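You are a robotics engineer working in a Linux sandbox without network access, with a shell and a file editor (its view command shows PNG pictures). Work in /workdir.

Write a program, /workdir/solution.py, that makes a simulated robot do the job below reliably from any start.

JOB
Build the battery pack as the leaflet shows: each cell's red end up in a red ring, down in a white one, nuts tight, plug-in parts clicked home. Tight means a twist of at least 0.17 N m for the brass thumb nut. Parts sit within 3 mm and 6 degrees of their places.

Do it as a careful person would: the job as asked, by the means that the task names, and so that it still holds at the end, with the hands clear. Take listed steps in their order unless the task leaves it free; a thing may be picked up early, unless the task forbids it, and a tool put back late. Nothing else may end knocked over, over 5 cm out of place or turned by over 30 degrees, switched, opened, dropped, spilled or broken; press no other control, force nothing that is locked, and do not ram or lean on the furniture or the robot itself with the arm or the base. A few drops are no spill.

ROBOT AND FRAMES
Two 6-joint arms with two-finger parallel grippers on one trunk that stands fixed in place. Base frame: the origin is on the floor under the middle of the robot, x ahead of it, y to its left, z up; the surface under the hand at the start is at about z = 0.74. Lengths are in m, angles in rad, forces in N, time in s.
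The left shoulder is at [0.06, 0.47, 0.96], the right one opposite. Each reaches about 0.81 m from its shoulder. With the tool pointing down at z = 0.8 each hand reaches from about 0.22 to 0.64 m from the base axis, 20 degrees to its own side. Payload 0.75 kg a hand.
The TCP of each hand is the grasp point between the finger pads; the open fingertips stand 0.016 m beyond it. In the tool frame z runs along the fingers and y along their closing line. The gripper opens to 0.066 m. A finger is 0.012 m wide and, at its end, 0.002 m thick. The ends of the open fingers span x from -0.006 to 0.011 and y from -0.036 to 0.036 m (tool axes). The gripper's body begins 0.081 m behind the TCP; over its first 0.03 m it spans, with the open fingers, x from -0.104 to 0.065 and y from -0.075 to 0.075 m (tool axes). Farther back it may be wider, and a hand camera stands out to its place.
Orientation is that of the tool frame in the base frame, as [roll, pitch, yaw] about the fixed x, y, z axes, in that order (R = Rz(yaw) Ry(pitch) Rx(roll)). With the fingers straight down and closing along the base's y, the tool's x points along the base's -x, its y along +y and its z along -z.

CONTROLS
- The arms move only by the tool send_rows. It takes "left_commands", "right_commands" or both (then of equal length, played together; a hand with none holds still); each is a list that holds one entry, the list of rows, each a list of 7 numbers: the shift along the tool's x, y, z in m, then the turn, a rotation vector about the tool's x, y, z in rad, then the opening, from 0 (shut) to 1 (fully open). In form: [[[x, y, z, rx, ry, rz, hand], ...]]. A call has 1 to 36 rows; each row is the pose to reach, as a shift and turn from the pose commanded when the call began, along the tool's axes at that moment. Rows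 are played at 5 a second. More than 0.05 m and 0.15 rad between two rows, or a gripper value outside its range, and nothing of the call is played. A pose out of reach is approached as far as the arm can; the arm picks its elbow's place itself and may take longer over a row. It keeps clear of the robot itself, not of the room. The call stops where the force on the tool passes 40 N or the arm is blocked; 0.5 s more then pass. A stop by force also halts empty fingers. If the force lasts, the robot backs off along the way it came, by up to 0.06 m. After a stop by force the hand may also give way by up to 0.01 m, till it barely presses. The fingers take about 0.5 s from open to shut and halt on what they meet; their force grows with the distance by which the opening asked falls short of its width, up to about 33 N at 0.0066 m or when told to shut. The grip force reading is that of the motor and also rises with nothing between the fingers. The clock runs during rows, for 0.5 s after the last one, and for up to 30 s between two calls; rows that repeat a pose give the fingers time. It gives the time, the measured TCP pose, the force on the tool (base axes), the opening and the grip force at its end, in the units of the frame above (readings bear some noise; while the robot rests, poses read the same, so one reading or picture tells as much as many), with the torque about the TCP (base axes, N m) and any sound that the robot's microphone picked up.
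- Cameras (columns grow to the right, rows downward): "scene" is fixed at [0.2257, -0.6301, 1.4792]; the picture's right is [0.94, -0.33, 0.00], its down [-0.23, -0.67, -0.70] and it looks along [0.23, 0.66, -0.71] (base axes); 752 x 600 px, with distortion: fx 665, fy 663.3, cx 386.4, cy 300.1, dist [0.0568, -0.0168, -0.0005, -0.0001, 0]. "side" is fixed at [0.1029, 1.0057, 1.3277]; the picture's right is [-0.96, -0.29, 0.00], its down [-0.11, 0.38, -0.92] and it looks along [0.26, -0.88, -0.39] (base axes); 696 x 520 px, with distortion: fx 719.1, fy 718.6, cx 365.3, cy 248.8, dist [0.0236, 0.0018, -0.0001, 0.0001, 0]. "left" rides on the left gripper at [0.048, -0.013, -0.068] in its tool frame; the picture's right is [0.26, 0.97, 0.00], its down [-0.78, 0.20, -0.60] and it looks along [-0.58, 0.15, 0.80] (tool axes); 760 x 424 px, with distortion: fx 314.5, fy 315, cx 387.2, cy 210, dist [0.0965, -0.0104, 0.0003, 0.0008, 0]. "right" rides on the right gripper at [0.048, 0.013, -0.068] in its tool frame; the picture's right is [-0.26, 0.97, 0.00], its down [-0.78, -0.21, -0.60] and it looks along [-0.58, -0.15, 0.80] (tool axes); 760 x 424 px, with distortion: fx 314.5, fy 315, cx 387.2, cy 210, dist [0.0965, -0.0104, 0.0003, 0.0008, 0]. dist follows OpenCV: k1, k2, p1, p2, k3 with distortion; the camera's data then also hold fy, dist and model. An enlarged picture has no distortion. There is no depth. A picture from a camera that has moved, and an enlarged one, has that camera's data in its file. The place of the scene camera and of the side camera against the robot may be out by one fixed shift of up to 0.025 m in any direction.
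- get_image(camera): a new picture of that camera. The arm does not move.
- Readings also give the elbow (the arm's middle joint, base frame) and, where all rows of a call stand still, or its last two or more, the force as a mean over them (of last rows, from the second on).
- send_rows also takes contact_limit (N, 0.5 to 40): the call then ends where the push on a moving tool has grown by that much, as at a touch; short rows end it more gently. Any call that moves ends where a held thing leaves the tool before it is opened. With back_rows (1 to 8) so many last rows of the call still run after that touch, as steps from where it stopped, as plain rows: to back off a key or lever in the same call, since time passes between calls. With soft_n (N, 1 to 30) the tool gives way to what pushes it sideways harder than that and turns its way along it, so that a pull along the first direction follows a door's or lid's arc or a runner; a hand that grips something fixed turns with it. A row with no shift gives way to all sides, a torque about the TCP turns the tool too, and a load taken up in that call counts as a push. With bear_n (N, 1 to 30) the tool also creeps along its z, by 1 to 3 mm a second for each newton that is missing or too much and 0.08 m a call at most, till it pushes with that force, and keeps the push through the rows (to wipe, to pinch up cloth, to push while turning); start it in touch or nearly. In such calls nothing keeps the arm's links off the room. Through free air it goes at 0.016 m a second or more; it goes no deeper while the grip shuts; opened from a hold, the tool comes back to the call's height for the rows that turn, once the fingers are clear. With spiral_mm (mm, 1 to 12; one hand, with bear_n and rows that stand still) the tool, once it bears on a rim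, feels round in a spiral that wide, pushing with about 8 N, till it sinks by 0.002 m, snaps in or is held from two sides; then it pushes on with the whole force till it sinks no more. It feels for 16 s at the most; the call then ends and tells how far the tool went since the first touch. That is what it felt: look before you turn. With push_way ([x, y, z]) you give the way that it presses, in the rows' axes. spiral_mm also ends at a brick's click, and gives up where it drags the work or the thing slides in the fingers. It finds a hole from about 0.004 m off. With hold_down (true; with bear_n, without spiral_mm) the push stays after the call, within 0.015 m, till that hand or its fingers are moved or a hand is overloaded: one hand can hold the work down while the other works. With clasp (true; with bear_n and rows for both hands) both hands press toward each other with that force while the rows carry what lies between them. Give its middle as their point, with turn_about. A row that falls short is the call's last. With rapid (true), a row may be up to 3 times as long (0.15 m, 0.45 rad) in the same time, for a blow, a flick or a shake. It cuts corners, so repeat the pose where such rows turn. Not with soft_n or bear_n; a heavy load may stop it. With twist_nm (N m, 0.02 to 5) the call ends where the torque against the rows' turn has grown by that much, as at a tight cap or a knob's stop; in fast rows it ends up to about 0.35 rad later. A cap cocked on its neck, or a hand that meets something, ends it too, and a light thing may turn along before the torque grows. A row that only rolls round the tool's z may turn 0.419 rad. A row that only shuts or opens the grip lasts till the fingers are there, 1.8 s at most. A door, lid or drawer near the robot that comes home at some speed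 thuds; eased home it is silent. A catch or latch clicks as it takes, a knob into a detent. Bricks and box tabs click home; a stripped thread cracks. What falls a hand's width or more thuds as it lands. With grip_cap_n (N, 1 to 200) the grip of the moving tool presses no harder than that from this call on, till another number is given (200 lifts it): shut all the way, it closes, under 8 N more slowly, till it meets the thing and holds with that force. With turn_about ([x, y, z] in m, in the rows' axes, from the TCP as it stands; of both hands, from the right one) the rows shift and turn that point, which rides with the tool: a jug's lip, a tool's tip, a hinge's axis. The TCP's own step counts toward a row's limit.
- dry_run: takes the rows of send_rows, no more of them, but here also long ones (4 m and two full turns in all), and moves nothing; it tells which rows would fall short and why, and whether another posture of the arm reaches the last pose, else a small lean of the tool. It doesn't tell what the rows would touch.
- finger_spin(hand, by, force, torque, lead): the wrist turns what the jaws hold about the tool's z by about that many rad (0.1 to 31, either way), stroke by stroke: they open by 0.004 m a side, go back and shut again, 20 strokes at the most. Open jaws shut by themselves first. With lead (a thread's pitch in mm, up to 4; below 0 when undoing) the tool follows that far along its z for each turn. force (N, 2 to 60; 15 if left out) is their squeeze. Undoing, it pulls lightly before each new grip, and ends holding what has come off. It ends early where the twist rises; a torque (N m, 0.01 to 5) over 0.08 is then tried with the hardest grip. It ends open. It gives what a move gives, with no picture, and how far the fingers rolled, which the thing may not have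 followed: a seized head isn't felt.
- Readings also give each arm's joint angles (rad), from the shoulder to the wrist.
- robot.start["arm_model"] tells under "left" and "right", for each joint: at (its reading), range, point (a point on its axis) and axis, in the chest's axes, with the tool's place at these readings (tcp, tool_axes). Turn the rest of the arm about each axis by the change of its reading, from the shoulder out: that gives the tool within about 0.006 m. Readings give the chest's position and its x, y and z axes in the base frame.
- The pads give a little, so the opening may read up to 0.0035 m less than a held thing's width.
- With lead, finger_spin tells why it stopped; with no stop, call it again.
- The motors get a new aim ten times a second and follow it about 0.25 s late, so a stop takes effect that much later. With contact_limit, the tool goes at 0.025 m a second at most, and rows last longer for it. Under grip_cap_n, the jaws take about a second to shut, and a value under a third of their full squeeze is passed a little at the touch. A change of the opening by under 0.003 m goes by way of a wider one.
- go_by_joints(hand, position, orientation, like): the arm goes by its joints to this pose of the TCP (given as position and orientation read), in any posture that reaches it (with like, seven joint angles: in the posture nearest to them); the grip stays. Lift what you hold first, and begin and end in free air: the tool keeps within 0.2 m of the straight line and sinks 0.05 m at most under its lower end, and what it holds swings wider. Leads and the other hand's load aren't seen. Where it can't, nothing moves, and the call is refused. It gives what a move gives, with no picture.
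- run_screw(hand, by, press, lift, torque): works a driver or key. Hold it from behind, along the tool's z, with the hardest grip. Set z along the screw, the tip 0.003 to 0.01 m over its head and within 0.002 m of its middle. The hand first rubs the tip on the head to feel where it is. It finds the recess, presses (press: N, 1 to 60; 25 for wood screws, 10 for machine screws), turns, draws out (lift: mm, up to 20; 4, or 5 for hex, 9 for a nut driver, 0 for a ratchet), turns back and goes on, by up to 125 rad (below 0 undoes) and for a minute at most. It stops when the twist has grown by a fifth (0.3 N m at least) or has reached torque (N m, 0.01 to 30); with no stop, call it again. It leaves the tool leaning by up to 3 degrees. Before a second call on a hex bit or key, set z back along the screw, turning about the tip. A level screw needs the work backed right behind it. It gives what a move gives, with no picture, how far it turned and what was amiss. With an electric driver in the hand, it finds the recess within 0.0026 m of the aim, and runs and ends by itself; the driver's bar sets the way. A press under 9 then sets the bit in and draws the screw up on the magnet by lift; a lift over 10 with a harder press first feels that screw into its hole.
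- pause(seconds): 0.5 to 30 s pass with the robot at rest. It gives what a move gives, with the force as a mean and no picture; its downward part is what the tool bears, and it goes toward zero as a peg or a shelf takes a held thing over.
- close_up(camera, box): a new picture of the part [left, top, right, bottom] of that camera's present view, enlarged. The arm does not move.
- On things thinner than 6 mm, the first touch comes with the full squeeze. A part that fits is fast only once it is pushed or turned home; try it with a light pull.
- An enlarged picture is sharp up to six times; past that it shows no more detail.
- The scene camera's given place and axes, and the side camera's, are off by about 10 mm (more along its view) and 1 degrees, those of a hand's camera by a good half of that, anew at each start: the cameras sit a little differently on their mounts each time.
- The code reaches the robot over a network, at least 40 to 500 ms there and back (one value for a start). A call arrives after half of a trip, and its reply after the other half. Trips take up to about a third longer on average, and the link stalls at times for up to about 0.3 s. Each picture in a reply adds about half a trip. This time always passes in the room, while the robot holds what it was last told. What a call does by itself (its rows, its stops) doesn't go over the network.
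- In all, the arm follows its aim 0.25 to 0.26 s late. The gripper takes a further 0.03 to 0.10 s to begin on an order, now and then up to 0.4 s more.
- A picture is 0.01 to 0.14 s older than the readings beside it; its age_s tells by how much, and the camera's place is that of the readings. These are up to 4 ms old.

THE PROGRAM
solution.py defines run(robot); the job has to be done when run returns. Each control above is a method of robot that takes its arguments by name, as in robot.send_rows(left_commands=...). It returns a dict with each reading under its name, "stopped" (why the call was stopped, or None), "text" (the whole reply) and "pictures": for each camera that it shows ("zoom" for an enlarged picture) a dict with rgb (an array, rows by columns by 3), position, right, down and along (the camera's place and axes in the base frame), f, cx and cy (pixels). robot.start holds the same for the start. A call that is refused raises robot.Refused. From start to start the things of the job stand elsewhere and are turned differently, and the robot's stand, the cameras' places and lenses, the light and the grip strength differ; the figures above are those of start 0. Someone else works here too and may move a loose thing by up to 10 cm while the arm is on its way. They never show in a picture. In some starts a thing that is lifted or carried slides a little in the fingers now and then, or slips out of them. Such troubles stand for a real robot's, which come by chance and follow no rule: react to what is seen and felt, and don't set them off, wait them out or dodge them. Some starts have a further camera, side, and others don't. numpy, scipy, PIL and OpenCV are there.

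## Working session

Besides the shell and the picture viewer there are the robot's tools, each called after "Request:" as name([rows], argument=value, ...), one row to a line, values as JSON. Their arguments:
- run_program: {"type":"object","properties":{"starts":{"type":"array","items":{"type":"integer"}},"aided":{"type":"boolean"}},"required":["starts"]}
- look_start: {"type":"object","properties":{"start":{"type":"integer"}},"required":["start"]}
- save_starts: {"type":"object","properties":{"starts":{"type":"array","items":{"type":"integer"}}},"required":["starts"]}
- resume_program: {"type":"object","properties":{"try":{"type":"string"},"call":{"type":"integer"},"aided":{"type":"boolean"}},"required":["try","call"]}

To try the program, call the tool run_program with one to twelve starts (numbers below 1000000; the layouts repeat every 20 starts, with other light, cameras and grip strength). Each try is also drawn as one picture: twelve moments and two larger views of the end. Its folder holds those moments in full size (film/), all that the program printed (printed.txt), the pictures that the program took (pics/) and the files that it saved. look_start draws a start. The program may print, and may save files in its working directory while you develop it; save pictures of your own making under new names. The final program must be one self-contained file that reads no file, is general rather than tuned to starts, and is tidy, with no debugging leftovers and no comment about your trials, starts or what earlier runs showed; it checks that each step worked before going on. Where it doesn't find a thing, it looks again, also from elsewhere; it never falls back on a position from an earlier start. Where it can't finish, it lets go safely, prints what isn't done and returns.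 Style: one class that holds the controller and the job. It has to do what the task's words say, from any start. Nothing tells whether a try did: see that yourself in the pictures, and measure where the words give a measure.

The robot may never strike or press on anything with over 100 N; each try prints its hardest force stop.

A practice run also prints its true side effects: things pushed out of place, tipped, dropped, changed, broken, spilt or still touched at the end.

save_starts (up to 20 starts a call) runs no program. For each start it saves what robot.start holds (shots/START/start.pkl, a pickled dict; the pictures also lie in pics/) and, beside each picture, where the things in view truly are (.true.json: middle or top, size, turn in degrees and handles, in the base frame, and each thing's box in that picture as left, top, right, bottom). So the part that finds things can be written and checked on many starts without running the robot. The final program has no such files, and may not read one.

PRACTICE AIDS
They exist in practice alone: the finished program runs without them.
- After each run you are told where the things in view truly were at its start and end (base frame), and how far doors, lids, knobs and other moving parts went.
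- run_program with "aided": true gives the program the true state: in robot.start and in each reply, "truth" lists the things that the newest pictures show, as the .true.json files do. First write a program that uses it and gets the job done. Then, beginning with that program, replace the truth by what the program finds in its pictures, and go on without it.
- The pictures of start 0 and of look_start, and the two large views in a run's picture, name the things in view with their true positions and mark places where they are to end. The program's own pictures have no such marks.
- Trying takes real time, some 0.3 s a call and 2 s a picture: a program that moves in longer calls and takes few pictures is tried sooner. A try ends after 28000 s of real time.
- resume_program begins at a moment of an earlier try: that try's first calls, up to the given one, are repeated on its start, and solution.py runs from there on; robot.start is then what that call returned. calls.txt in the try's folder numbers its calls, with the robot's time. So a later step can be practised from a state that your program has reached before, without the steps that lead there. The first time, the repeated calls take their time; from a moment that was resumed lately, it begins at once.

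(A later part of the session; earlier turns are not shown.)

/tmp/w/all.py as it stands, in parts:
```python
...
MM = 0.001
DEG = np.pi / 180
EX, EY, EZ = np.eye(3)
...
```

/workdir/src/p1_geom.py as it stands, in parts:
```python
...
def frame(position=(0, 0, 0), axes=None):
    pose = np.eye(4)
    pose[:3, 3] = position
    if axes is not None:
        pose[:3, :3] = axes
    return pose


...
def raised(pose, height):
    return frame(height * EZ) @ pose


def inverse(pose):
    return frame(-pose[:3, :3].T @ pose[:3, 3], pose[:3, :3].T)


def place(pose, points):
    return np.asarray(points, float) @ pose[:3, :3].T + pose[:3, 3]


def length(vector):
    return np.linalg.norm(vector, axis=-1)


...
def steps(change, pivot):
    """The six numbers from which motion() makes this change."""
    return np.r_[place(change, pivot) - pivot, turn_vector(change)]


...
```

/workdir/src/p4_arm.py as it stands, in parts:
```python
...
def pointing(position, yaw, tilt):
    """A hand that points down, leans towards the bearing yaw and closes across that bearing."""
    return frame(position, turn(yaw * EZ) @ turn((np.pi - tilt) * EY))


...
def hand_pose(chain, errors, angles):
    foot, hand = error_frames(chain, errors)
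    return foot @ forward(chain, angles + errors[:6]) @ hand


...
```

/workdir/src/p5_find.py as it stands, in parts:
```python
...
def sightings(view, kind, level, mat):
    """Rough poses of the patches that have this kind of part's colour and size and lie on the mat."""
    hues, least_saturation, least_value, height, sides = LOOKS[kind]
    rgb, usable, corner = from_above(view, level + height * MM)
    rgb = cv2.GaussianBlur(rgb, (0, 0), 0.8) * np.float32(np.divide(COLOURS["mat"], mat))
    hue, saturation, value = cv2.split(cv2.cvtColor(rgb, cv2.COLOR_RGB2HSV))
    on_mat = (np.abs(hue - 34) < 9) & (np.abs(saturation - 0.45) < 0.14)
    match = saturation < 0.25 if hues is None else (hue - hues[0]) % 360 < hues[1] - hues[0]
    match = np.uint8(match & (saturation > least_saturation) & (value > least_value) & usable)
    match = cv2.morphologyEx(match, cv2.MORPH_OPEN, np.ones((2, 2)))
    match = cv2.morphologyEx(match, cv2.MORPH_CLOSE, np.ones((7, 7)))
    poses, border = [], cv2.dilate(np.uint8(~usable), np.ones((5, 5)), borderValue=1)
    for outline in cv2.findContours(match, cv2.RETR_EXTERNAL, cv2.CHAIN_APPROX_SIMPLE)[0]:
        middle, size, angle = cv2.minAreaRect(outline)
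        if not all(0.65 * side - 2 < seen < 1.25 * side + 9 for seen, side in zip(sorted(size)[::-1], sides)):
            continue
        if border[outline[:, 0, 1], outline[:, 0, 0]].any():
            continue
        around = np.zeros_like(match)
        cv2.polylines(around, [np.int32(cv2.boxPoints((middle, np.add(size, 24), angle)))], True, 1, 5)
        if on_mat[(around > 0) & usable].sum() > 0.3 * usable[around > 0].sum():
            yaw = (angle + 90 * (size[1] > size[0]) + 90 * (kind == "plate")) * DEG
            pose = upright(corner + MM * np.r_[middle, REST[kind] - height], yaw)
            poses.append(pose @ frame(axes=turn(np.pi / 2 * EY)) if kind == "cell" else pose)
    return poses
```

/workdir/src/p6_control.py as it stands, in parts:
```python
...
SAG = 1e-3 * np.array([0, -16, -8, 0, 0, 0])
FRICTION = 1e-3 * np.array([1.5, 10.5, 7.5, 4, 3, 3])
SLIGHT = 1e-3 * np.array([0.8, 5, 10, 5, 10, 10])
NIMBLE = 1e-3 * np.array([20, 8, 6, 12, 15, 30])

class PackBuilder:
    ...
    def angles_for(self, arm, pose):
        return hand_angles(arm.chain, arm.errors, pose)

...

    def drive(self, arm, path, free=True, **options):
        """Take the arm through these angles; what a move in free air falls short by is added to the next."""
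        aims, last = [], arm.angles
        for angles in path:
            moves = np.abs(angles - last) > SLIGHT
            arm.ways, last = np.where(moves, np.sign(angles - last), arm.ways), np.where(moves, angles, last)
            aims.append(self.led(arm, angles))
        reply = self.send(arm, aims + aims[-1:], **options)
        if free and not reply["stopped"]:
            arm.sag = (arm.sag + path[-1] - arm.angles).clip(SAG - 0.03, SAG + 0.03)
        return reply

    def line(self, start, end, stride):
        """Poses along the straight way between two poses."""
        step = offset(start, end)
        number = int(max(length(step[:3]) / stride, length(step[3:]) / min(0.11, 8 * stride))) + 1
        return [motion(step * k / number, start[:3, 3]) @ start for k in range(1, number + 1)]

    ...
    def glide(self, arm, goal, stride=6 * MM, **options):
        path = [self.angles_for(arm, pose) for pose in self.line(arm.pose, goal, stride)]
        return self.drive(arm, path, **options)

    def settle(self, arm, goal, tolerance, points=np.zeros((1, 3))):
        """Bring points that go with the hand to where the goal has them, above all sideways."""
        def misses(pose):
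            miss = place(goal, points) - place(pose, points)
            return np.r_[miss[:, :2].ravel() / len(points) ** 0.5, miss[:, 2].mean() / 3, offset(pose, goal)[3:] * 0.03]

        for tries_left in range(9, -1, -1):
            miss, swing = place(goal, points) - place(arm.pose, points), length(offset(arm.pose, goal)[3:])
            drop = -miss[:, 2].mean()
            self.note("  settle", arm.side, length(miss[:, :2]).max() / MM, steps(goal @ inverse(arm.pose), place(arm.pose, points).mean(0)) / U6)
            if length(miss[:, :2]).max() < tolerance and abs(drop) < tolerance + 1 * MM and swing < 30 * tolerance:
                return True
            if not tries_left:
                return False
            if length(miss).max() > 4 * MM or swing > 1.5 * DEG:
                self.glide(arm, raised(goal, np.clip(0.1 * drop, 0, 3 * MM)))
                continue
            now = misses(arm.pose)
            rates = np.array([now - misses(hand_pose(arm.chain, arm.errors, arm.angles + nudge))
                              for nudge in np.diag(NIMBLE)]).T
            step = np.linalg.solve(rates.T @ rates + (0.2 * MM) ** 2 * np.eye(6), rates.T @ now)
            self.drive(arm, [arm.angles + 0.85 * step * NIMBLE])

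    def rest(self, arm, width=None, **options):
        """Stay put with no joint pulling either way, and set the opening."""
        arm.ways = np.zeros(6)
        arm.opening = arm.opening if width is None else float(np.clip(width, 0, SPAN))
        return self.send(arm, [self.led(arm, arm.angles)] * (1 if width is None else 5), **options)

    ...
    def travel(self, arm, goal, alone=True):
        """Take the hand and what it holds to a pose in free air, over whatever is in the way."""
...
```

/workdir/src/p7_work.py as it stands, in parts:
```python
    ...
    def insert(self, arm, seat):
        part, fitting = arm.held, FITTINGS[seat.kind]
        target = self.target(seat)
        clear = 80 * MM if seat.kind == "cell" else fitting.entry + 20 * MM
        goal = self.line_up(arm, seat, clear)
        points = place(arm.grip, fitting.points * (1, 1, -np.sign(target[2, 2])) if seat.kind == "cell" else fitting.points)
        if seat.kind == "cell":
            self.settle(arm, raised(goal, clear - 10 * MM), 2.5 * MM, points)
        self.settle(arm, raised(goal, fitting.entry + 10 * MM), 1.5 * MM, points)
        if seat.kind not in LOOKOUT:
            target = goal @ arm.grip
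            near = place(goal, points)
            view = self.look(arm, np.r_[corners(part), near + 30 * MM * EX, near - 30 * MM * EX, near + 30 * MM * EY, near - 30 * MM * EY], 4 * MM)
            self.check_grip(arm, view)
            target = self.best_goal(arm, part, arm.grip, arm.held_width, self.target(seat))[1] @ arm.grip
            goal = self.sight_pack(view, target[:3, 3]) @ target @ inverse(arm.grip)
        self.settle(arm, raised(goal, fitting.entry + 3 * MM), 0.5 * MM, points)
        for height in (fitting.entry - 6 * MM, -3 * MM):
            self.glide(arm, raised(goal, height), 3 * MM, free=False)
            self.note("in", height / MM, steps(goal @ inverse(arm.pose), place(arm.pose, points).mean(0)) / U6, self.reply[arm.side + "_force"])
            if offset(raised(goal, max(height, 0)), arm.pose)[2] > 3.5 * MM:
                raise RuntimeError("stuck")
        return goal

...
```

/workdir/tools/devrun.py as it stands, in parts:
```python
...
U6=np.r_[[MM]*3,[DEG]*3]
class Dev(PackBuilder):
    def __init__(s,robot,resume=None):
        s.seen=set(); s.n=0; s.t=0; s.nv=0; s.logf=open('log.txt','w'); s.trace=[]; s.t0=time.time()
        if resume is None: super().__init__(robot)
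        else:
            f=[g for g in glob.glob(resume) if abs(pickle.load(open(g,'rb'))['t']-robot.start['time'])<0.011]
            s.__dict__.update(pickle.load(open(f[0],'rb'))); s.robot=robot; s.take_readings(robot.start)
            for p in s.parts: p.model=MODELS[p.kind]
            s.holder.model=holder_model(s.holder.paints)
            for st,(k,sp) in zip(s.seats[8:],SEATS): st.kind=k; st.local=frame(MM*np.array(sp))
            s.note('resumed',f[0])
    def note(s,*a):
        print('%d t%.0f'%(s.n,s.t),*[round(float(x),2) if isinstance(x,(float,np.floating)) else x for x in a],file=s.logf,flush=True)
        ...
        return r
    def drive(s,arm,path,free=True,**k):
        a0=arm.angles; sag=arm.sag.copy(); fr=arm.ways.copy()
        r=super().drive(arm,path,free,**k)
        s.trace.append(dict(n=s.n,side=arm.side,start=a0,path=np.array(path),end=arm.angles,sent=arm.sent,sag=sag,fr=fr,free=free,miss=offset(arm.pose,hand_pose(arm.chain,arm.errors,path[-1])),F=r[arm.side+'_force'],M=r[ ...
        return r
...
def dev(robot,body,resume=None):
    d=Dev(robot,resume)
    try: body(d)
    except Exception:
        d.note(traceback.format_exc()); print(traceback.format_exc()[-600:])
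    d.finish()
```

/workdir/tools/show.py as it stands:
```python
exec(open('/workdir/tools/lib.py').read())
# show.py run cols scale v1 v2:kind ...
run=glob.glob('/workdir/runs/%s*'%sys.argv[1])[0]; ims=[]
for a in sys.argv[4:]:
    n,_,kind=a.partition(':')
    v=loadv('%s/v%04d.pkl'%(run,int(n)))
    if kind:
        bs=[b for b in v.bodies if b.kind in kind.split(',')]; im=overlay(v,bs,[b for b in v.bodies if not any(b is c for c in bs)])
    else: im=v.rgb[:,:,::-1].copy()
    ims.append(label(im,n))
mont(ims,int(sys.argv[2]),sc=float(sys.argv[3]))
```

```bash
cd /workdir && python3 - <<'E'
s=open('src/p6_control.py').read()
a=s.index('    def settle(self'); b=s.index('    def rest(self')
s=s[:a]+'''    def settle(self, arm, goal, tolerance, points=np.zeros((1, 3)), back=EZ):
        """Bring points that go with the hand to where the goal has them, above all sideways.

        Every try comes in from behind with each joint running the same way, so friction misleads all tries alike."""
        end = self.angles_for(arm, goal)
        run_up = self.angles_for(arm, frame(8 * MM * back) @ goal) - end
        run_up = np.copysign(np.maximum(np.abs(run_up), RUN_UP), run_up)
        start = hand_pose(arm.chain, arm.errors, end + run_up)
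        for attempt in range(7):
            path = [self.angles_for(arm, pose) for pose in self.line(arm.pose, start, 8 * MM)]
            self.drive(arm, path + [end + share * run_up for share in (1, 0.65, 0.3, 0)], 1 if attempt == 0 else 0.7)
            miss = place(goal, points) - place(arm.pose, points)
            self.note("  settle", arm.side, length(np.cross(miss, back)).max() / MM, steps(goal @ inverse(arm.pose), place(arm.pose, points).mean(0)) / U6)
            if length(np.cross(miss, back)).max() < tolerance and abs((miss @ back).mean()) < tolerance + 1 * MM:
                return True
        return False

'''+s[b:]
s=s.replace("def drive(self, arm, path, free=True, **options):","def drive(self, arm, path, learn=1, **options):")
s=s.replace('''        if free and not reply["stopped"]:
            arm.sag = (arm.sag + path[-1] - arm.angles).clip(SAG - 0.03, SAG + 0.03)''','''        if not reply["stopped"]:
            arm.sag = (arm.sag + learn * (path[-1] - arm.angles)).clip(SAG - 0.03, SAG + 0.03)''')
s=s.replace("what a move in free air falls short by is added to the next","that share of what it falls short by goes into later moves")
s=s.replace("SLIGHT = 1e-3 * np.array([0.8, 5, 10, 5, 10, 10])\nNIMBLE = 1e-3 * np.array([20, 8, 6, 12, 15, 30])","RUN_UP = 1e-3 * np.array([4, 10, 12, 12, 14, 14])")
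s=s.replace("moves = np.abs(angles - last) > SLIGHT","moves = np.abs(angles - last) > RUN_UP / 4")
open('src/p6_control.py','w').write(s)
s=open('src/p7_work.py').read()
s=s.replace("free=False","learn=0")
open('src/p7_work.py','w').write(s)
s=open('tools/devrun.py').read()
s=s.replace("def drive(s,arm,path,free=True,**k)","def drive(s,arm,path,learn=1,**k)").replace("super().drive(arm,path,free,**k)","super().drive(arm,path,learn,**k)").replace("free=free","free=learn")
open('tools/devrun.py','w').write(s)
E
cat > solution.py <<'E'
exec(open('/workdir/tools/devrun.py').read())
def body(d):
    L,R=d.left,d.right
    for a,g,pt in ((R,pointing([.522,-.007,.86],45*DEG,30*DEG),.05),(R,pointing([.505,-.05,.87],90*DEG,30*DEG),0),(R,pointing([.505,-.1,.88],30*DEG,15*DEG),0),(L,pointing([.505,.022,.88],-45*DEG,25*DEG),0),(L,pointing([.375,.2,.81],0,0),0)):
        P=place(inverse(g),g[:3,3]-pt*EZ)[None]
        d.travel(a,raised(g,.04)); d.note('POSTURE',a.angles/DEG)
        d.settle(a,g,0,P)
        for k in range(3):
            g2=frame(np.r_[np.random.randn(2)*1.2*MM,0])@g
            d.note('new'); d.settle(a,g2,.5*MM,P)
            for h in(-5,-12):
                d.glide(a,raised(g2,h*MM),3*MM,learn=0); d.note('   down',steps(raised(g2,h*MM)@inverse(a.pose),place(a.pose,P[0]))/U6,d.reply[a.side+'_force'])
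def run(robot): dev(robot,body,'/workdir/runs/011_start12/cp_*.pkl')
E
python3 tools/show.py 011 3 .66 42 44 46 48 57 59; grep -n "^121\|^120" runs/011_start12/calls.txt
```

```text
120:120 215.3 s send_rows
121:121 215.6 s get_image
```

Request:
resume_program(try="011_start12", call=121)

```text
start 12: the program crashed; ended at 216 s after 0 calls; force stops 0; side effects: none; picture: runs/012_start12/film.png
truly, at the start (base frame, m): teal lithium cell middle [0.375, 0.245, 0.757], turned 90.0 degrees; teal lithium cell middle [0.375, 0.195, 0.757], turned 90.0 degrees; teal lithium cell middle [0.375, 0.145, 0.757], turned 90.0 degrees; teal lithium cell middle [0.375, 0.095, 0.757], turned 90.0 degrees; teal lithium cell middle [0.475, 0.245, 0.757], turned 90.0 degrees; teal lithium cell middle [0.475, 0.195, 0.757], turned 90.0 degrees; teal lithium cell middle [0.475, 0.145, 0.757], turned 90.0 degrees; teal lithium cell middle [0.475, 0.095, 0.757], turned 90.0 degrees; cell spacer grid middle [0.365, -0.272, 0.769], turned -90.0 degrees; copper contact plate middle [0.585, 0.225, 0.756], turned -90.0 degrees; copper contact plate middle [0.585, 0.14, 0.756], turned -90.0 degrees; battery pack cover middle [0.46, -0.272, 0.767], turned -90.0 degrees; brass thumb nut middle [0.555, 0.078, 0.754], turned 90.0 degrees; brass thumb nut middle [0.61, 0.078, 0.754], turned 90.0 degrees; green temperature probe middle [0.57, -0.262, 0.772], turned -90.0 degrees; blue blade fuse middle [0.57, -0.21, 0.761], turned -90.0 degrees
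truly, at the end (base frame, m): teal lithium cell middle [0.375, 0.245, 0.757], turned 90.0 degrees; teal lithium cell middle [0.375, 0.195, 0.757], turned 90.0 degrees; teal lithium cell middle [0.375, 0.145, 0.757], turned 90.0 degrees; teal lithium cell middle [0.375, 0.095, 0.757], turned 90.0 degrees; teal lithium cell middle [0.475, 0.245, 0.757], turned 90.0 degrees; teal lithium cell middle [0.475, 0.195, 0.757], turned 90.0 degrees; teal lithium cell middle [0.475, 0.145, 0.757], turned 90.0 degrees; teal lithium cell middle [0.475, 0.095, 0.757], turned 90.0 degrees; cell spacer grid middle [0.365, -0.272, 0.769], turned -90.0 degrees; copper contact plate middle [0.585, 0.225, 0.756], turned -90.0 degrees; copper contact plate middle [0.585, 0.14, 0.756], turned -90.0 degrees; battery pack cover middle [0.46, -0.272, 0.767], turned -90.0 degrees; brass thumb nut middle [0.555, 0.078, 0.754], turned 90.0 degrees; brass thumb nut middle [0.61, 0.078, 0.754], turned 90.0 degrees; green temperature probe middle [0.57, -0.262, 0.772], turned -90.0 degrees; blue blade fuse middle [0.57, -0.21, 0.761], turned -90.0 degrees
Traceback (most recent call last):
  File "solution.py", line 13, in run
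    def run(robot): dev(robot,body,'/workdir/runs/011_start12/cp_*.pkl')
                    ~~~^^^^^^^^^^^^^^^^^^^^^^^^^^^^^^^^^^^^^^^^^^^^^^^^^
  File "<string>", line 46, in dev
  File "<string>", line 17, in __init__
IndexError: list index out of range
```

View /workdir/v/m.png

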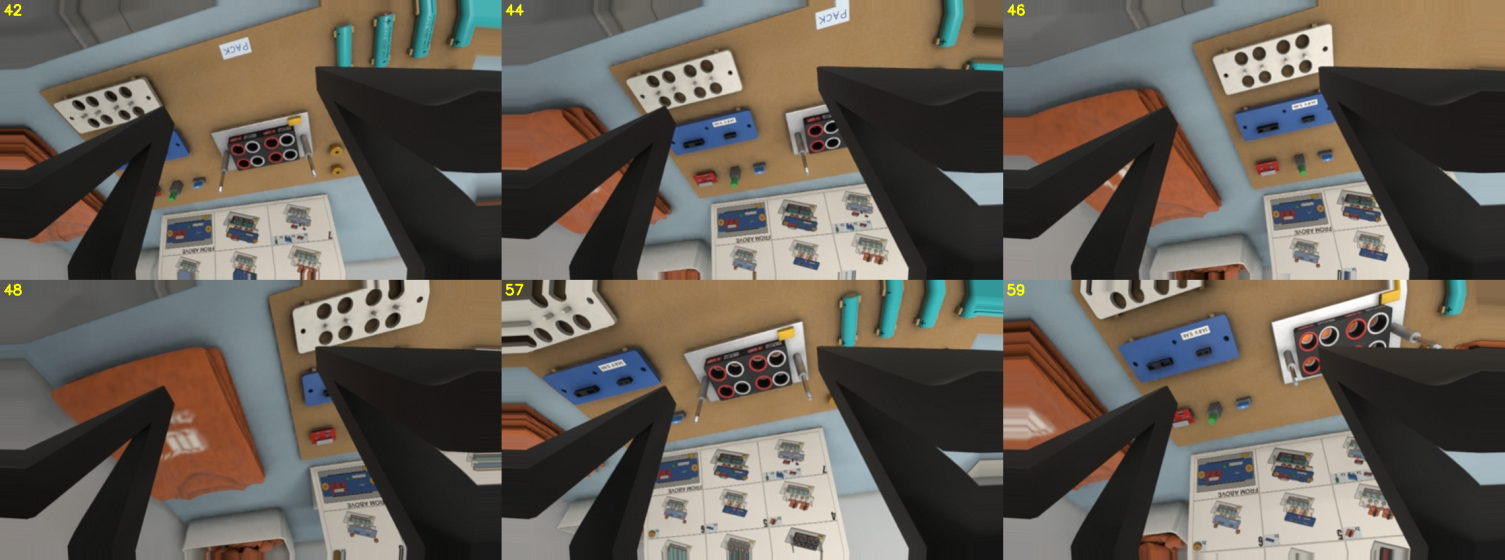

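```bash
cd /workdir && python3 - <<'E'
s=open('src/p5_find.py').read()
s=s.replace("if border[outline[:, 0, 1], outline[:, 0, 0]].any():","if border[outline[:, 0, 1], outline[:, 0, 0]].any() and (max(size) < 0.96 * sides[0] or min(size) < 0.85 * sides[1]):")
open('src/p5_find.py','w').write(s)
s=open('tools/devrun.py').read()
s=s.replace("f=[g for g in glob.glob(resume) if abs(pickle.load(open(g,'rb'))['t']-robot.start['time'])<0.011]",
"now=robot.start.get('time') or robot.pause(seconds=.5)['time']\n            f=sorted(glob.glob(resume),key=lambda g:abs(pickle.load(open(g,'rb'))['t']-now))")
open('tools/devrun.py','w').write(s)
E
```

```text
(no output)
```

Request:
resume_program(try="011_start12", call=121)

```text
start 12: the program ran to its end; ended at 486 s after 124 calls; force stops 0; side effects: none; picture: runs/013_start12/film.png
truly, at the start (base frame, m): teal lithium cell middle [0.375, 0.245, 0.757], turned 90.0 degrees; teal lithium cell middle [0.375, 0.195, 0.757], turned 90.0 degrees; teal lithium cell middle [0.375, 0.145, 0.757], turned 90.0 degrees; teal lithium cell middle [0.375, 0.095, 0.757], turned 90.0 degrees; teal lithium cell middle [0.475, 0.245, 0.757], turned 90.0 degrees; teal lithium cell middle [0.475, 0.195, 0.757], turned 90.0 degrees; teal lithium cell middle [0.475, 0.145, 0.757], turned 90.0 degrees; teal lithium cell middle [0.475, 0.095, 0.757], turned 90.0 degrees; cell spacer grid middle [0.365, -0.272, 0.769], turned -90.0 degrees; copper contact plate middle [0.585, 0.225, 0.756], turned -90.0 degrees; copper contact plate middle [0.585, 0.14, 0.756], turned -90.0 degrees; battery pack cover middle [0.46, -0.272, 0.767], turned -90.0 degrees; brass thumb nut middle [0.555, 0.078, 0.754], turned 90.0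 degrees; brass thumb nut middle [0.61, 0.078, 0.754], turned 90.0 degrees; green temperature probe middle [0.57, -0.262, 0.772], turned -90.0 degrees; blue blade fuse middle [0.57, -0.21, 0.761], turned -90.0 degrees
truly, at the end (base frame, m): teal lithium cell middle [0.375, 0.245, 0.757], turned 90.0 degrees; teal lithium cell middle [0.375, 0.195, 0.757], turned 90.0 degrees; teal lithium cell middle [0.375, 0.145, 0.757], turned 90.0 degrees; teal lithium cell middle [0.375, 0.095, 0.757], turned 90.0 degrees; teal lithium cell middle [0.475, 0.245, 0.757], turned 90.0 degrees; teal lithium cell middle [0.475, 0.195, 0.757], turned 90.0 degrees; teal lithium cell middle [0.475, 0.145, 0.757], turned 90.0 degrees; teal lithium cell middle [0.475, 0.095, 0.757], turned 90.0 degrees; cell spacer grid middle [0.365, -0.272, 0.769], turned -90.0 degrees; copper contact plate middle [0.585, 0.225, 0.756], turned -90.0 degrees; copper contact plate middle [0.585, 0.14, 0.756], turned -90.0 degrees; battery pack cover middle [0.46, -0.272, 0.767], turned -90.0 degrees; brass thumb nut middle [0.555, 0.078, 0.754], turned 90.0 degrees; brass thumb nut middle [0.61, 0.078, 0.754], turned 90.0 degrees; green temperature probe middle [0.57, -0.262, 0.772], turned -90.0 degrees; blue blade fuse middle [0.57, -0.21, 0.761], turned -90.0 degrees
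```

```bash
cd /workdir && cut -d' ' -f2- runs/013_start12/log.txt | sed 's/  settle right//; s/  settle left//' | cut -c1-100
```

```text
t215 resumed /workdir/runs/011_start12/cp_prepared.pkl
t220 POSTURE [ 44.9 -33.9  43.9  -0.8  52.9  -5.1]
t222  1.53 [-0.6 -1.4  0.1  0.   0.4  0. ]
t224  1.92 [ 1.4 -1.3  0.9 -0.2 -0.3 -0.2]
t227  2.06 [-0.1  2.1 -0.9  0.3 -0.3  0.1]
t229  1.78 [-0.8 -1.6 -1.5 -0.3  0.1  0. ]
t231  1.73 [ 1.4  1.   6.   0.2 -0.  -0.1]
t233  1.83 [-0.1 -1.8 -3.9 -0.2 -0.  -0.1]
t235  2.42 [-2.1  1.2 -1.1  0.2  0.3  0.3]
t235 new
t238  0.89 [ 0.7  0.5  0.7  0.1 -0.1 -0.1]
t240  1.48 [ 1.4 -0.4  0.7 -0.2 -0.  -0.3]
t242  0.94 [-0.1  0.9 -1.   0.   0.1  0.1]
t244  1.56 [-1.5 -0.5 -0.7 -0.3  0.1  0.2]
t247  0.97 [-0.9  0.3  0.4  0.2 -0.2  0.1]
t249  1.09 [ 1.   0.3  2.3 -0.1  0.  -0. ]
t251  0.39 [ 0.  -0.4 -1.3  0.   0.1 -0.1]
t253    down [ 0.2 -0.5 -1.6 -0.   0.2 -0.2] [1.0, 1.4, 1.9]
t255    down [-0.3 -1.3 -1.7 -0.1  0.1 -0.1] [0.6, 0.0, 3.0]
t255 new
t257  2.1 [ 2.1 -0.3  3.4  0.2 -0.4 -0.2]
t259  1.47 [-1.5  0.  -3.1 -0.3  0.3  0.2]
t262  0.75 [-0.2  0.7 -0.6  0.3 -0.1  0.1]
t264  1.03 [-0.9  0.5 -0.2  0.1  0.2 -0. ]
t266  0.56 [0.4 0.4 0.1 0.  0.1 0. ]
t268  1.69 [-0.4 -1.6 -1.2 -0.2 -0.1 -0. ]
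t271  0.7 [-0.5 -0.4  1.  -0.1  0.  -0. ]
t272    down [-0.1 -0.5 -0.4 -0.1  0.1  0. ] [-2.3, -2.8, 2.4]
t274    down [ 0.1 -0.4 -1.2 -0.2  0.2 -0.1] [0.8, 1.8, 2.9]
t274 new
t276  0.69 [ 0.  -0.7 -2.1  0.1  0.1 -0.2]
t278  1.46 [-0.   1.5  0.7  0.2 -0.   0.4]
t280  1.38 [ 0.8  1.1  1.8  0.1 -0.2 -0.2]
t283  0.42 [-0.3  0.3  0.3 -0.1  0.1 -0.1]
t284    down [-0.8 -0.5 -1.3 -0.2  0.2 -0.1] [1.1, 0.3, 3.7]
t286    down [-0.7 -0.4 -0.8 -0.2  0.2 -0.1] [1.9, 1.9, 3.4]
t290 POSTURE [ 35.7 -35.8  44.2  25.   67.4 -67. ]
t292  2.35 [-2.4 -0.1 -6.8 -0.5  0.7  0. ]
t294  0.56 [ 0.1  0.6 -0.3  0.  -0.5 -0.1]
t296  0.56 [-0.1  0.6  1.8  0.4 -0.1 -0.1]
t299  1.17 [ 1.   0.6  2.5  0.1  0.  -0. ]
t301  1.18 [-1.2 -0.  -2.6  0.1  0.2  0.1]
t303  0.48 [-0.2 -0.5 -1.2 -0.1 -0.  -0. ]
t305  1.2 [-0.5 -1.1 -0.1 -0.3  0.1 -0. ]
t305 new
t308  0.91 [ 0.6  0.6  1.6  0.3 -0.3  0.1]
t310  1.28 [-0.7 -1.1 -2.  -0.1  0.3 -0.1]
t312  0.73 [-0.7 -0.3 -0.6 -0.2  0.1  0. ]
t314  3.64 [ 2.9  2.2  4.5  0.4 -0.7  0. ]
t317  2.08 [-1.2 -1.7 -2.7 -0.2  0.3 -0.1]
t319  1.03 [-0.9  0.6  0.4 -0.1  0.3  0. ]
t321  0.64 [ 0.6  0.2  1.7  0.1 -0.2  0. ]
t322    down [-0.4 -0.5  0.3 -0.1  0.1  0.2] [3.3, 1.7, 3.0]
t324    down [ 0.2 -0.8 -3.1 -0.2  0.2  0.2] [2.3, 1.8, 3.5]
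t324 new
t327  2.0 [ 1.5 -1.3 -1.9 -0.3 -0.1 -0.1]
t329  2.02 [-1.8  0.9 -1.9  0.2  0.3 -0. ]
t331  0.77 [-0.6 -0.5  1.7 -0.  -0.1  0.2]
t333  2.2 [ 1.4  1.7  2.7  0.2 -0.2 -0. ]
t336  1.05 [-0.  -1.1 -1.7 -0.3  0.2 -0.1]
t338  0.47 [-0.2 -0.4  0.6  0.2  0.2  0.3]
t339    down [ 0.2 -0.4 -1.6  0.1  0.2  0.2] [2.0, 1.1, 3.3]
t341    down [-0.2 -0.8 -1.4  0.1  0.2  0.2] [0.3, 0.8, 3.5]
t341 new
t343  0.3 [-0.1  0.3  0.3 -0.  -0.2 -0.2]
t345    down [-0.3  0.2 -1.6 -0.   0.  -0.1] [0.9, 0.6, 4.0]
t346    down [-0.3 -0.4 -1.4 -0.  -0.1 -0.2] [0.0, -0.5, 3.5]
t350 POSTURE [ 40.9 -41.6  48.4  -4.1  70.5   6.2]
t353  2.35 [-1.6 -1.7 -5.2 -0.2  0.6  0.1]
t355  1.81 [-0.5  1.7 -0.2  0.  -0.   0.1]
t357  1.05 [ 1.   0.2  1.3 -0.4 -0.1 -0. ]
t359  1.02 [ 0.3 -1.  -1.8  0.  -0.1  0.1]
t361  0.36 [-0.4 -0.   1.7  0.1  0.  -0.1]
t364  0.32 [-0.3  0.1 -1.   0.1  0.1  0. ]
t366  0.54 [ 0.3  0.5 -0.2  0.1 -0.1 -0.1]
t366 new
t368  0.37 [ 0.3  0.2 -0.1 -0.2  0.1  0.1]
t370    down [ 0.7  0.3  3.   0.3 -0.2 -0.1] [-6.2, -5.8, -0.6]
t371    down [-0.2 -0.5  0.6  0.2 -0.1 -0.1] [-0.7, 0.7, 2.9]
t371 new
t374  1.58 [ 0.9  1.3  2.4  0.3 -0.4  0.1]
t376  0.78 [-0.2 -0.7 -0.2 -0.1  0.2 -0.4]
t378  1.51 [-0.8 -1.3 -3.2 -0.3 -0.  -0. ]
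t380  0.81 [-0.4 -0.7  0.7  0.  -0.2 -0. ]
t383  1.45 [-0.   1.4  1.9  0.1  0.2  0.1]
t385  0.42 [-0.2 -0.4 -1.9 -0.2  0.   0. ]
t387  0.99 [ 0.9 -0.5  1.2  0.4  0.   0.1]
t388    down [ 1.  -2.5 -1.4  0.1  0.1 -0.3] [1.2, 1.8, 2.8]
t390    down [-0.6 -1.9 -1.7 -0.3  0.1 -0.3] [2.0, 1.6, 3.7]
t390 new
t393  0.83 [-0.8 -0.1  1.4  0.  -0.  -0.1]
t395  0.48 [ 0.5  0.1 -1.  -0.3 -0.  -0.1]
t396    down [0.5 1.4 0.5 0.3 0.  0.1] [-6.6, -5.5, 0.3]
t398    down [ 0.2 -0.1 -2.3 -0.2  0.2  0. ] [1.6, 0.6, 4.0]
t405 POSTURE [-44.7 -39.3  45.2  -4.   56.6  -0.1]
t408  2.34 [ 1.5 -1.8  2.8 -0.4  0.2 -0.3]
t410  1.1 [ 1.1  0.   2.6 -0.3 -0.3  0.4]
t412  1.47 [-0.8  1.2 -0.6  0.1  0.1  0.1]
t414  0.61 [ 0.1 -0.6  0.3  0.1 -0.1  0. ]
t417  1.33 [-1.3 -0.2 -1.9  0.   0.2 -0.2]
t419  0.93 [-0.3 -0.9  0.  -0.1  0.1 -0.2]
t421  1.0 [ 0.3  1.  -1.4  0.2 -0.   0.2]
t421 new
t424  0.46 [-0.1  0.4 -0.4 -0.   0.2 -0. ]
t425    down [ 1.6  0.8  1.5  0.2 -0.4  0.2] [-5.2, 2.9, 1.7]
t426    down [ 0.2 -0.2  0.4  0.1 -0.2  0.3] [-0.3, 1.3, 4.4]
t426 new
t429  1.07 [ 0.6 -0.8  1.7 -0.5 -0.3  0. ]
t431  1.13 [-1.   0.5 -0.7  0.4 -0.   0.1]
t434  0.26 [-0.2 -0.2 -1.   0.   0.2  0. ]
t435    down [-0.1  0.4 -1.4  0.2  0.2 -0. ] [1.0, -1.0, 3.7]
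t437    down [ 0.2  0.5 -0.7  0.2  0.2  0. ] [0.6, -0.8, 3.9]
t437 new
t439  0.93 [ 0.3  0.9  1.6  0.2 -0.1 -0.2]
t442  0.22 [-0.1 -0.2 -1.5 -0.1  0.1  0.1]
t443    down [ 0.5  0.2 -0.7  0.2  0.1  0.2] [-0.1, -0.2, 3.8]
t445    down [ 0.5  0.4 -0.8  0.2  0.   0.2] [0.8, -1.2, 3.6]
t448 POSTURE [-40.3 -60.3  91.6  -3.   55.8 -40.4]
t450  1.62 [-1.1  1.2 -2.9  0.5  0.2 -0.3]
t453  0.58 [-0.1  0.6  0.7  0.4 -0.   0.1]
t455  0.73 [ 0.1 -0.7 -0.3 -0.2 -0.1 -0.2]
t457  1.01 [-1.   0.2 -0.   0.1 -0.  -0.1]
t459  0.99 [ 0.7  0.7 -0.2 -0.   0.1  0.1]
t462  0.57 [-0.3 -0.5 -1.  -0.3  0.  -0. ]
t464  0.95 [ 0.9  0.3  1.5  0.1 -0.   0.2]
t464 new
t466  0.25 [ 0.  -0.2 -0.4  0.1 -0.  -0.1]
t468    down [-0.3  0.1  0.2  0.2 -0.  -0.1] [1.0, -0.3, 2.7]
t469    down [-0.1  0.2  0.7  0.1 -0.1  0.1] [0.2, 0.2, 2.9]
t469 new
t472  0.58 [-0.6 -0.   0.4 -0.   0.1  0.1]
t474  0.88 [ 0.5  0.7  0.2  0.3 -0.  -0.1]
t476  0.36 [-0.1 -0.4 -1.2 -0.2 -0.   0.1]
t478    down [-0.  -0.2 -0.3 -0.1 -0.   0.1] [1.0, -0.8, 3.5]
t480    down [ 0.6 -0.4  0.5 -0.1 -0.1  0.2] [1.0, -0.2, 3.5]
t480 new
t482  0.13 [-0.  -0.1 -0.1 -0.3 -0.   0.1]
t484    down [ 0.5  1.4  0.8  0.4 -0.2  0. ] [1.6, -0.4, 3.5]
t485    down [ 0.5  0.7  0.6  0.3 -0.2  0.1] [0.8, -1.7, 3.2]
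t485 CHECKPOINT end time 485.3 real 193 cpu 2
```

```bash
cd /workdir; ls; wc -l src/*; cat solution.py; cat tools/devrun.py; cat src/p1_geom.py
```

```text
old
pics
runs
shots
solution.py
src
start0
tools
v
   88 src/p1_geom.py
  166 src/p2_models.py
  262 src/p3_vision.py
   98 src/p4_arm.py
  163 src/p5_find.py
  368 src/p6_control.py
  219 src/p7_work.py
 1364 total
exec(open('/workdir/tools/devrun.py').read())
def body(d):
    L,R=d.left,d.right
    for a,g,pt in ((R,pointing([.522,-.007,.86],45*DEG,30*DEG),.05),(R,pointing([.505,-.05,.87],90*DEG,30*DEG),0),(R,pointing([.505,-.1,.88],30*DEG,15*DEG),0),(L,pointing([.505,.022,.88],-45*DEG,25*DEG),0),(L,pointing([.375,.2,.81],0,0),0)):
        P=place(inverse(g),g[:3,3]-pt*EZ)[None]
        d.travel(a,raised(g,.04)); d.note('POSTURE',a.angles/DEG)
        d.settle(a,g,0,P)
        for k in range(3):
            g2=frame(np.r_[np.random.randn(2)*1.2*MM,0])@g
            d.note('new'); d.settle(a,g2,.5*MM,P)
            for h in(-5,-12):
                d.glide(a,raised(g2,h*MM),3*MM,learn=0); d.note('   down',steps(raised(g2,h*MM)@inverse(a.pose),place(a.pose,P[0]))/U6,d.reply[a.side+'_force'])
def run(robot): dev(robot,body,'/workdir/runs/011_start12/cp_*.pkl')
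# development harness: logs calls, saves views and checkpoints
import pickle,json,glob,sys,time,os,traceback,shutil
os.makedirs('src',exist_ok=True)
for f in sorted(glob.glob('/workdir/src/p[0-9]*.py')): shutil.copy(f,'src/')
SRC=''.join(open(f).read()+'\n' for f in sorted(glob.glob('src/p[0-9]*.py')))
open('all.py','w').write(SRC)
exec(compile(SRC,'all.py','exec'))
np.set_printoptions(precision=1,suppress=True,linewidth=200)
cv2.setNumThreads(1)
U6=np.r_[[MM]*3,[DEG]*3]
class Dev(PackBuilder):
    def __init__(s,robot,resume=None):
        s.seen=set(); s.n=0; s.t=0; s.nv=0; s.logf=open('log.txt','w'); s.trace=[]; s.t0=time.time()
        if resume is None: super().__init__(robot)
        else:
            now=robot.start.get('time') or robot.pause(seconds=.5)['time']
            f=sorted(glob.glob(resume),key=lambda g:abs(pickle.load(open(g,'rb'))['t']-now))
            s.__dict__.update(pickle.load(open(f[0],'rb'))); s.robot=robot; s.take_readings(robot.start)
            for p in s.parts: p.model=MODELS[p.kind]
            s.holder.model=holder_model(s.holder.paints)
            for st,(k,sp) in zip(s.seats[8:],SEATS): st.kind=k; st.local=frame(MM*np.array(sp))
            s.note('resumed',f[0])
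    def note(s,*a):
        print('%d t%.0f'%(s.n,s.t),*[round(float(x),2) if isinstance(x,(float,np.floating)) else x for x in a],file=s.logf,flush=True)
    def call(s,control,**k):
        r=super().call(control,**k); s.n+=1; s.t=r.get('time',s.t); s.reply=r
        x=[l for l in r['text'].split('\n') if l.strip() and not l.startswith(('left_','right_','chest','time')) and 'joints allow' not in l]
        if control not in('get_image','close_up') and (r.get('stopped') or tuple(x) not in s.seen or 'ound' in r['text']): s.note('REPLY',control,r.get('stopped'),'|',x); s.seen.add(tuple(x))
        if 'truth' in r: s.truth=r['truth']
        return r
    def drive(s,arm,path,learn=1,**k):
        a0=arm.angles; sag=arm.sag.copy(); fr=arm.ways.copy()
        r=super().drive(arm,path,learn,**k)
        s.trace.append(dict(n=s.n,side=arm.side,start=a0,path=np.array(path),end=arm.angles,sent=arm.sent,sag=sag,fr=fr,free=learn,miss=offset(arm.pose,hand_pose(arm.chain,arm.errors,path[-1])),F=r[arm.side+'_force'],M=r[arm.side+'_ft_torque']))
        return r
    def look(s,arm,points=None,margin=10*MM):
        v=super().look(arm,points,margin); bodies=(); v.name='v%04d'%s.n
        pickle.dump(dict(png=cv2.imencode('.jpg',v.rgb[:,:,::-1],[1,97])[1],usable=cv2.imencode('.png',v.usable)[1],focal=v.focal,centre=v.centre,pose=v.pose,side=arm.side,hand=arm.pose,width=arm.width,mat=arm.mat,level=s.level,angles=arm.angles,
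            bodies=[(getattr(b,'kind',None) or [k for k in STANDS if len(STANDS[k].corners)==len(b.model.corners) and np.allclose(STANDS[k].corners,b.model.corners)][0]+' stand',b.pose,any(b is c for c in bodies),getattr(b,'paints',None)) for b in s.bodies()]),open(v.name+'.pkl','wb'))
        return v
    def checkpoint(s,name):
        d={k:v for k,v in s.__dict__.items() if k not in('robot','logf','trace','reply','t0')}
        pickle.dump(d,open('cp_%s.pkl'%name,'wb')); s.note('CHECKPOINT',name,'time',s.t,'real %.0f cpu %.0f'%(time.time()-s.t0,time.process_time()))
    def finish(s):
        pickle.dump(s.trace,open('trace.pkl','wb')); s.checkpoint('end')
def dev(robot,body,resume=None):
    d=Dev(robot,resume)
    try: body(d)
    except Exception:
        d.note(traceback.format_exc()); print(traceback.format_exc()[-600:])
    d.finish()
from types import SimpleNamespace as Record

import cv2
import numpy as np
from scipy.optimize import least_squares
from scipy.spatial.transform import Rotation

MM = 0.001
DEG = np.pi / 180
EX, EY, EZ = np.eye(3)


# ---------------------------------------------------------------------------- rigid motions

def turn(vector):
    return cv2.Rodrigues(np.array(vector, float))[0]


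def turn_vector(matrix):
    return Rotation.from_matrix(matrix[:3, :3]).as_rotvec()


def squared(axes):
    """The rotation nearest to three rounded axes."""
    left, _, right = np.linalg.svd(np.array(axes, float).T)
    return left @ right


def frame(position=(0, 0, 0), axes=None):
    pose = np.eye(4)
    pose[:3, 3] = position
    if axes is not None:
        pose[:3, :3] = axes
    return pose


def upright(position, yaw):
    return frame(position, turn(yaw * EZ))


def raised(pose, height):
    return frame(height * EZ) @ pose


def inverse(pose):
    return frame(-pose[:3, :3].T @ pose[:3, 3], pose[:3, :3].T)


def place(pose, points):
    return np.asarray(points, float) @ pose[:3, :3].T + pose[:3, 3]


def length(vector):
    return np.linalg.norm(vector, axis=-1)


def unit(vector):
    return vector / np.maximum(length(vector), 1e-12)[..., None]


def bearing(vector):
    return np.arctan2(vector[1], vector[0])


def wrapped(angle):
    return (angle + np.pi) % (2 * np.pi) - np.pi


def motion(step, pivot):
    """The motion that turns by step[3:] about the pivot and shifts by step[:3]."""
    axes = turn(step[3:])
    return frame(pivot - axes @ pivot + step[:3], axes)


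def steps(change, pivot):
    """The six numbers from which motion() makes this change."""
    return np.r_[place(change, pivot) - pivot, turn_vector(change)]


def offset(start, end):
    """The shift and the turn, in base axes, that lead from one pose to another."""
    return steps(end @ inverse(start), start[:3, 3])


def leeway(shifts, turns, axes=np.eye(3)):
    """The covariance of a motion with these deviations (mm, degrees) along and about the axes."""
    scaled = np.kron(np.eye(2), axes) * np.r_[np.ones(3) * shifts * MM, np.ones(3) * turns * DEG]
    return scaled @ scaled.T
```

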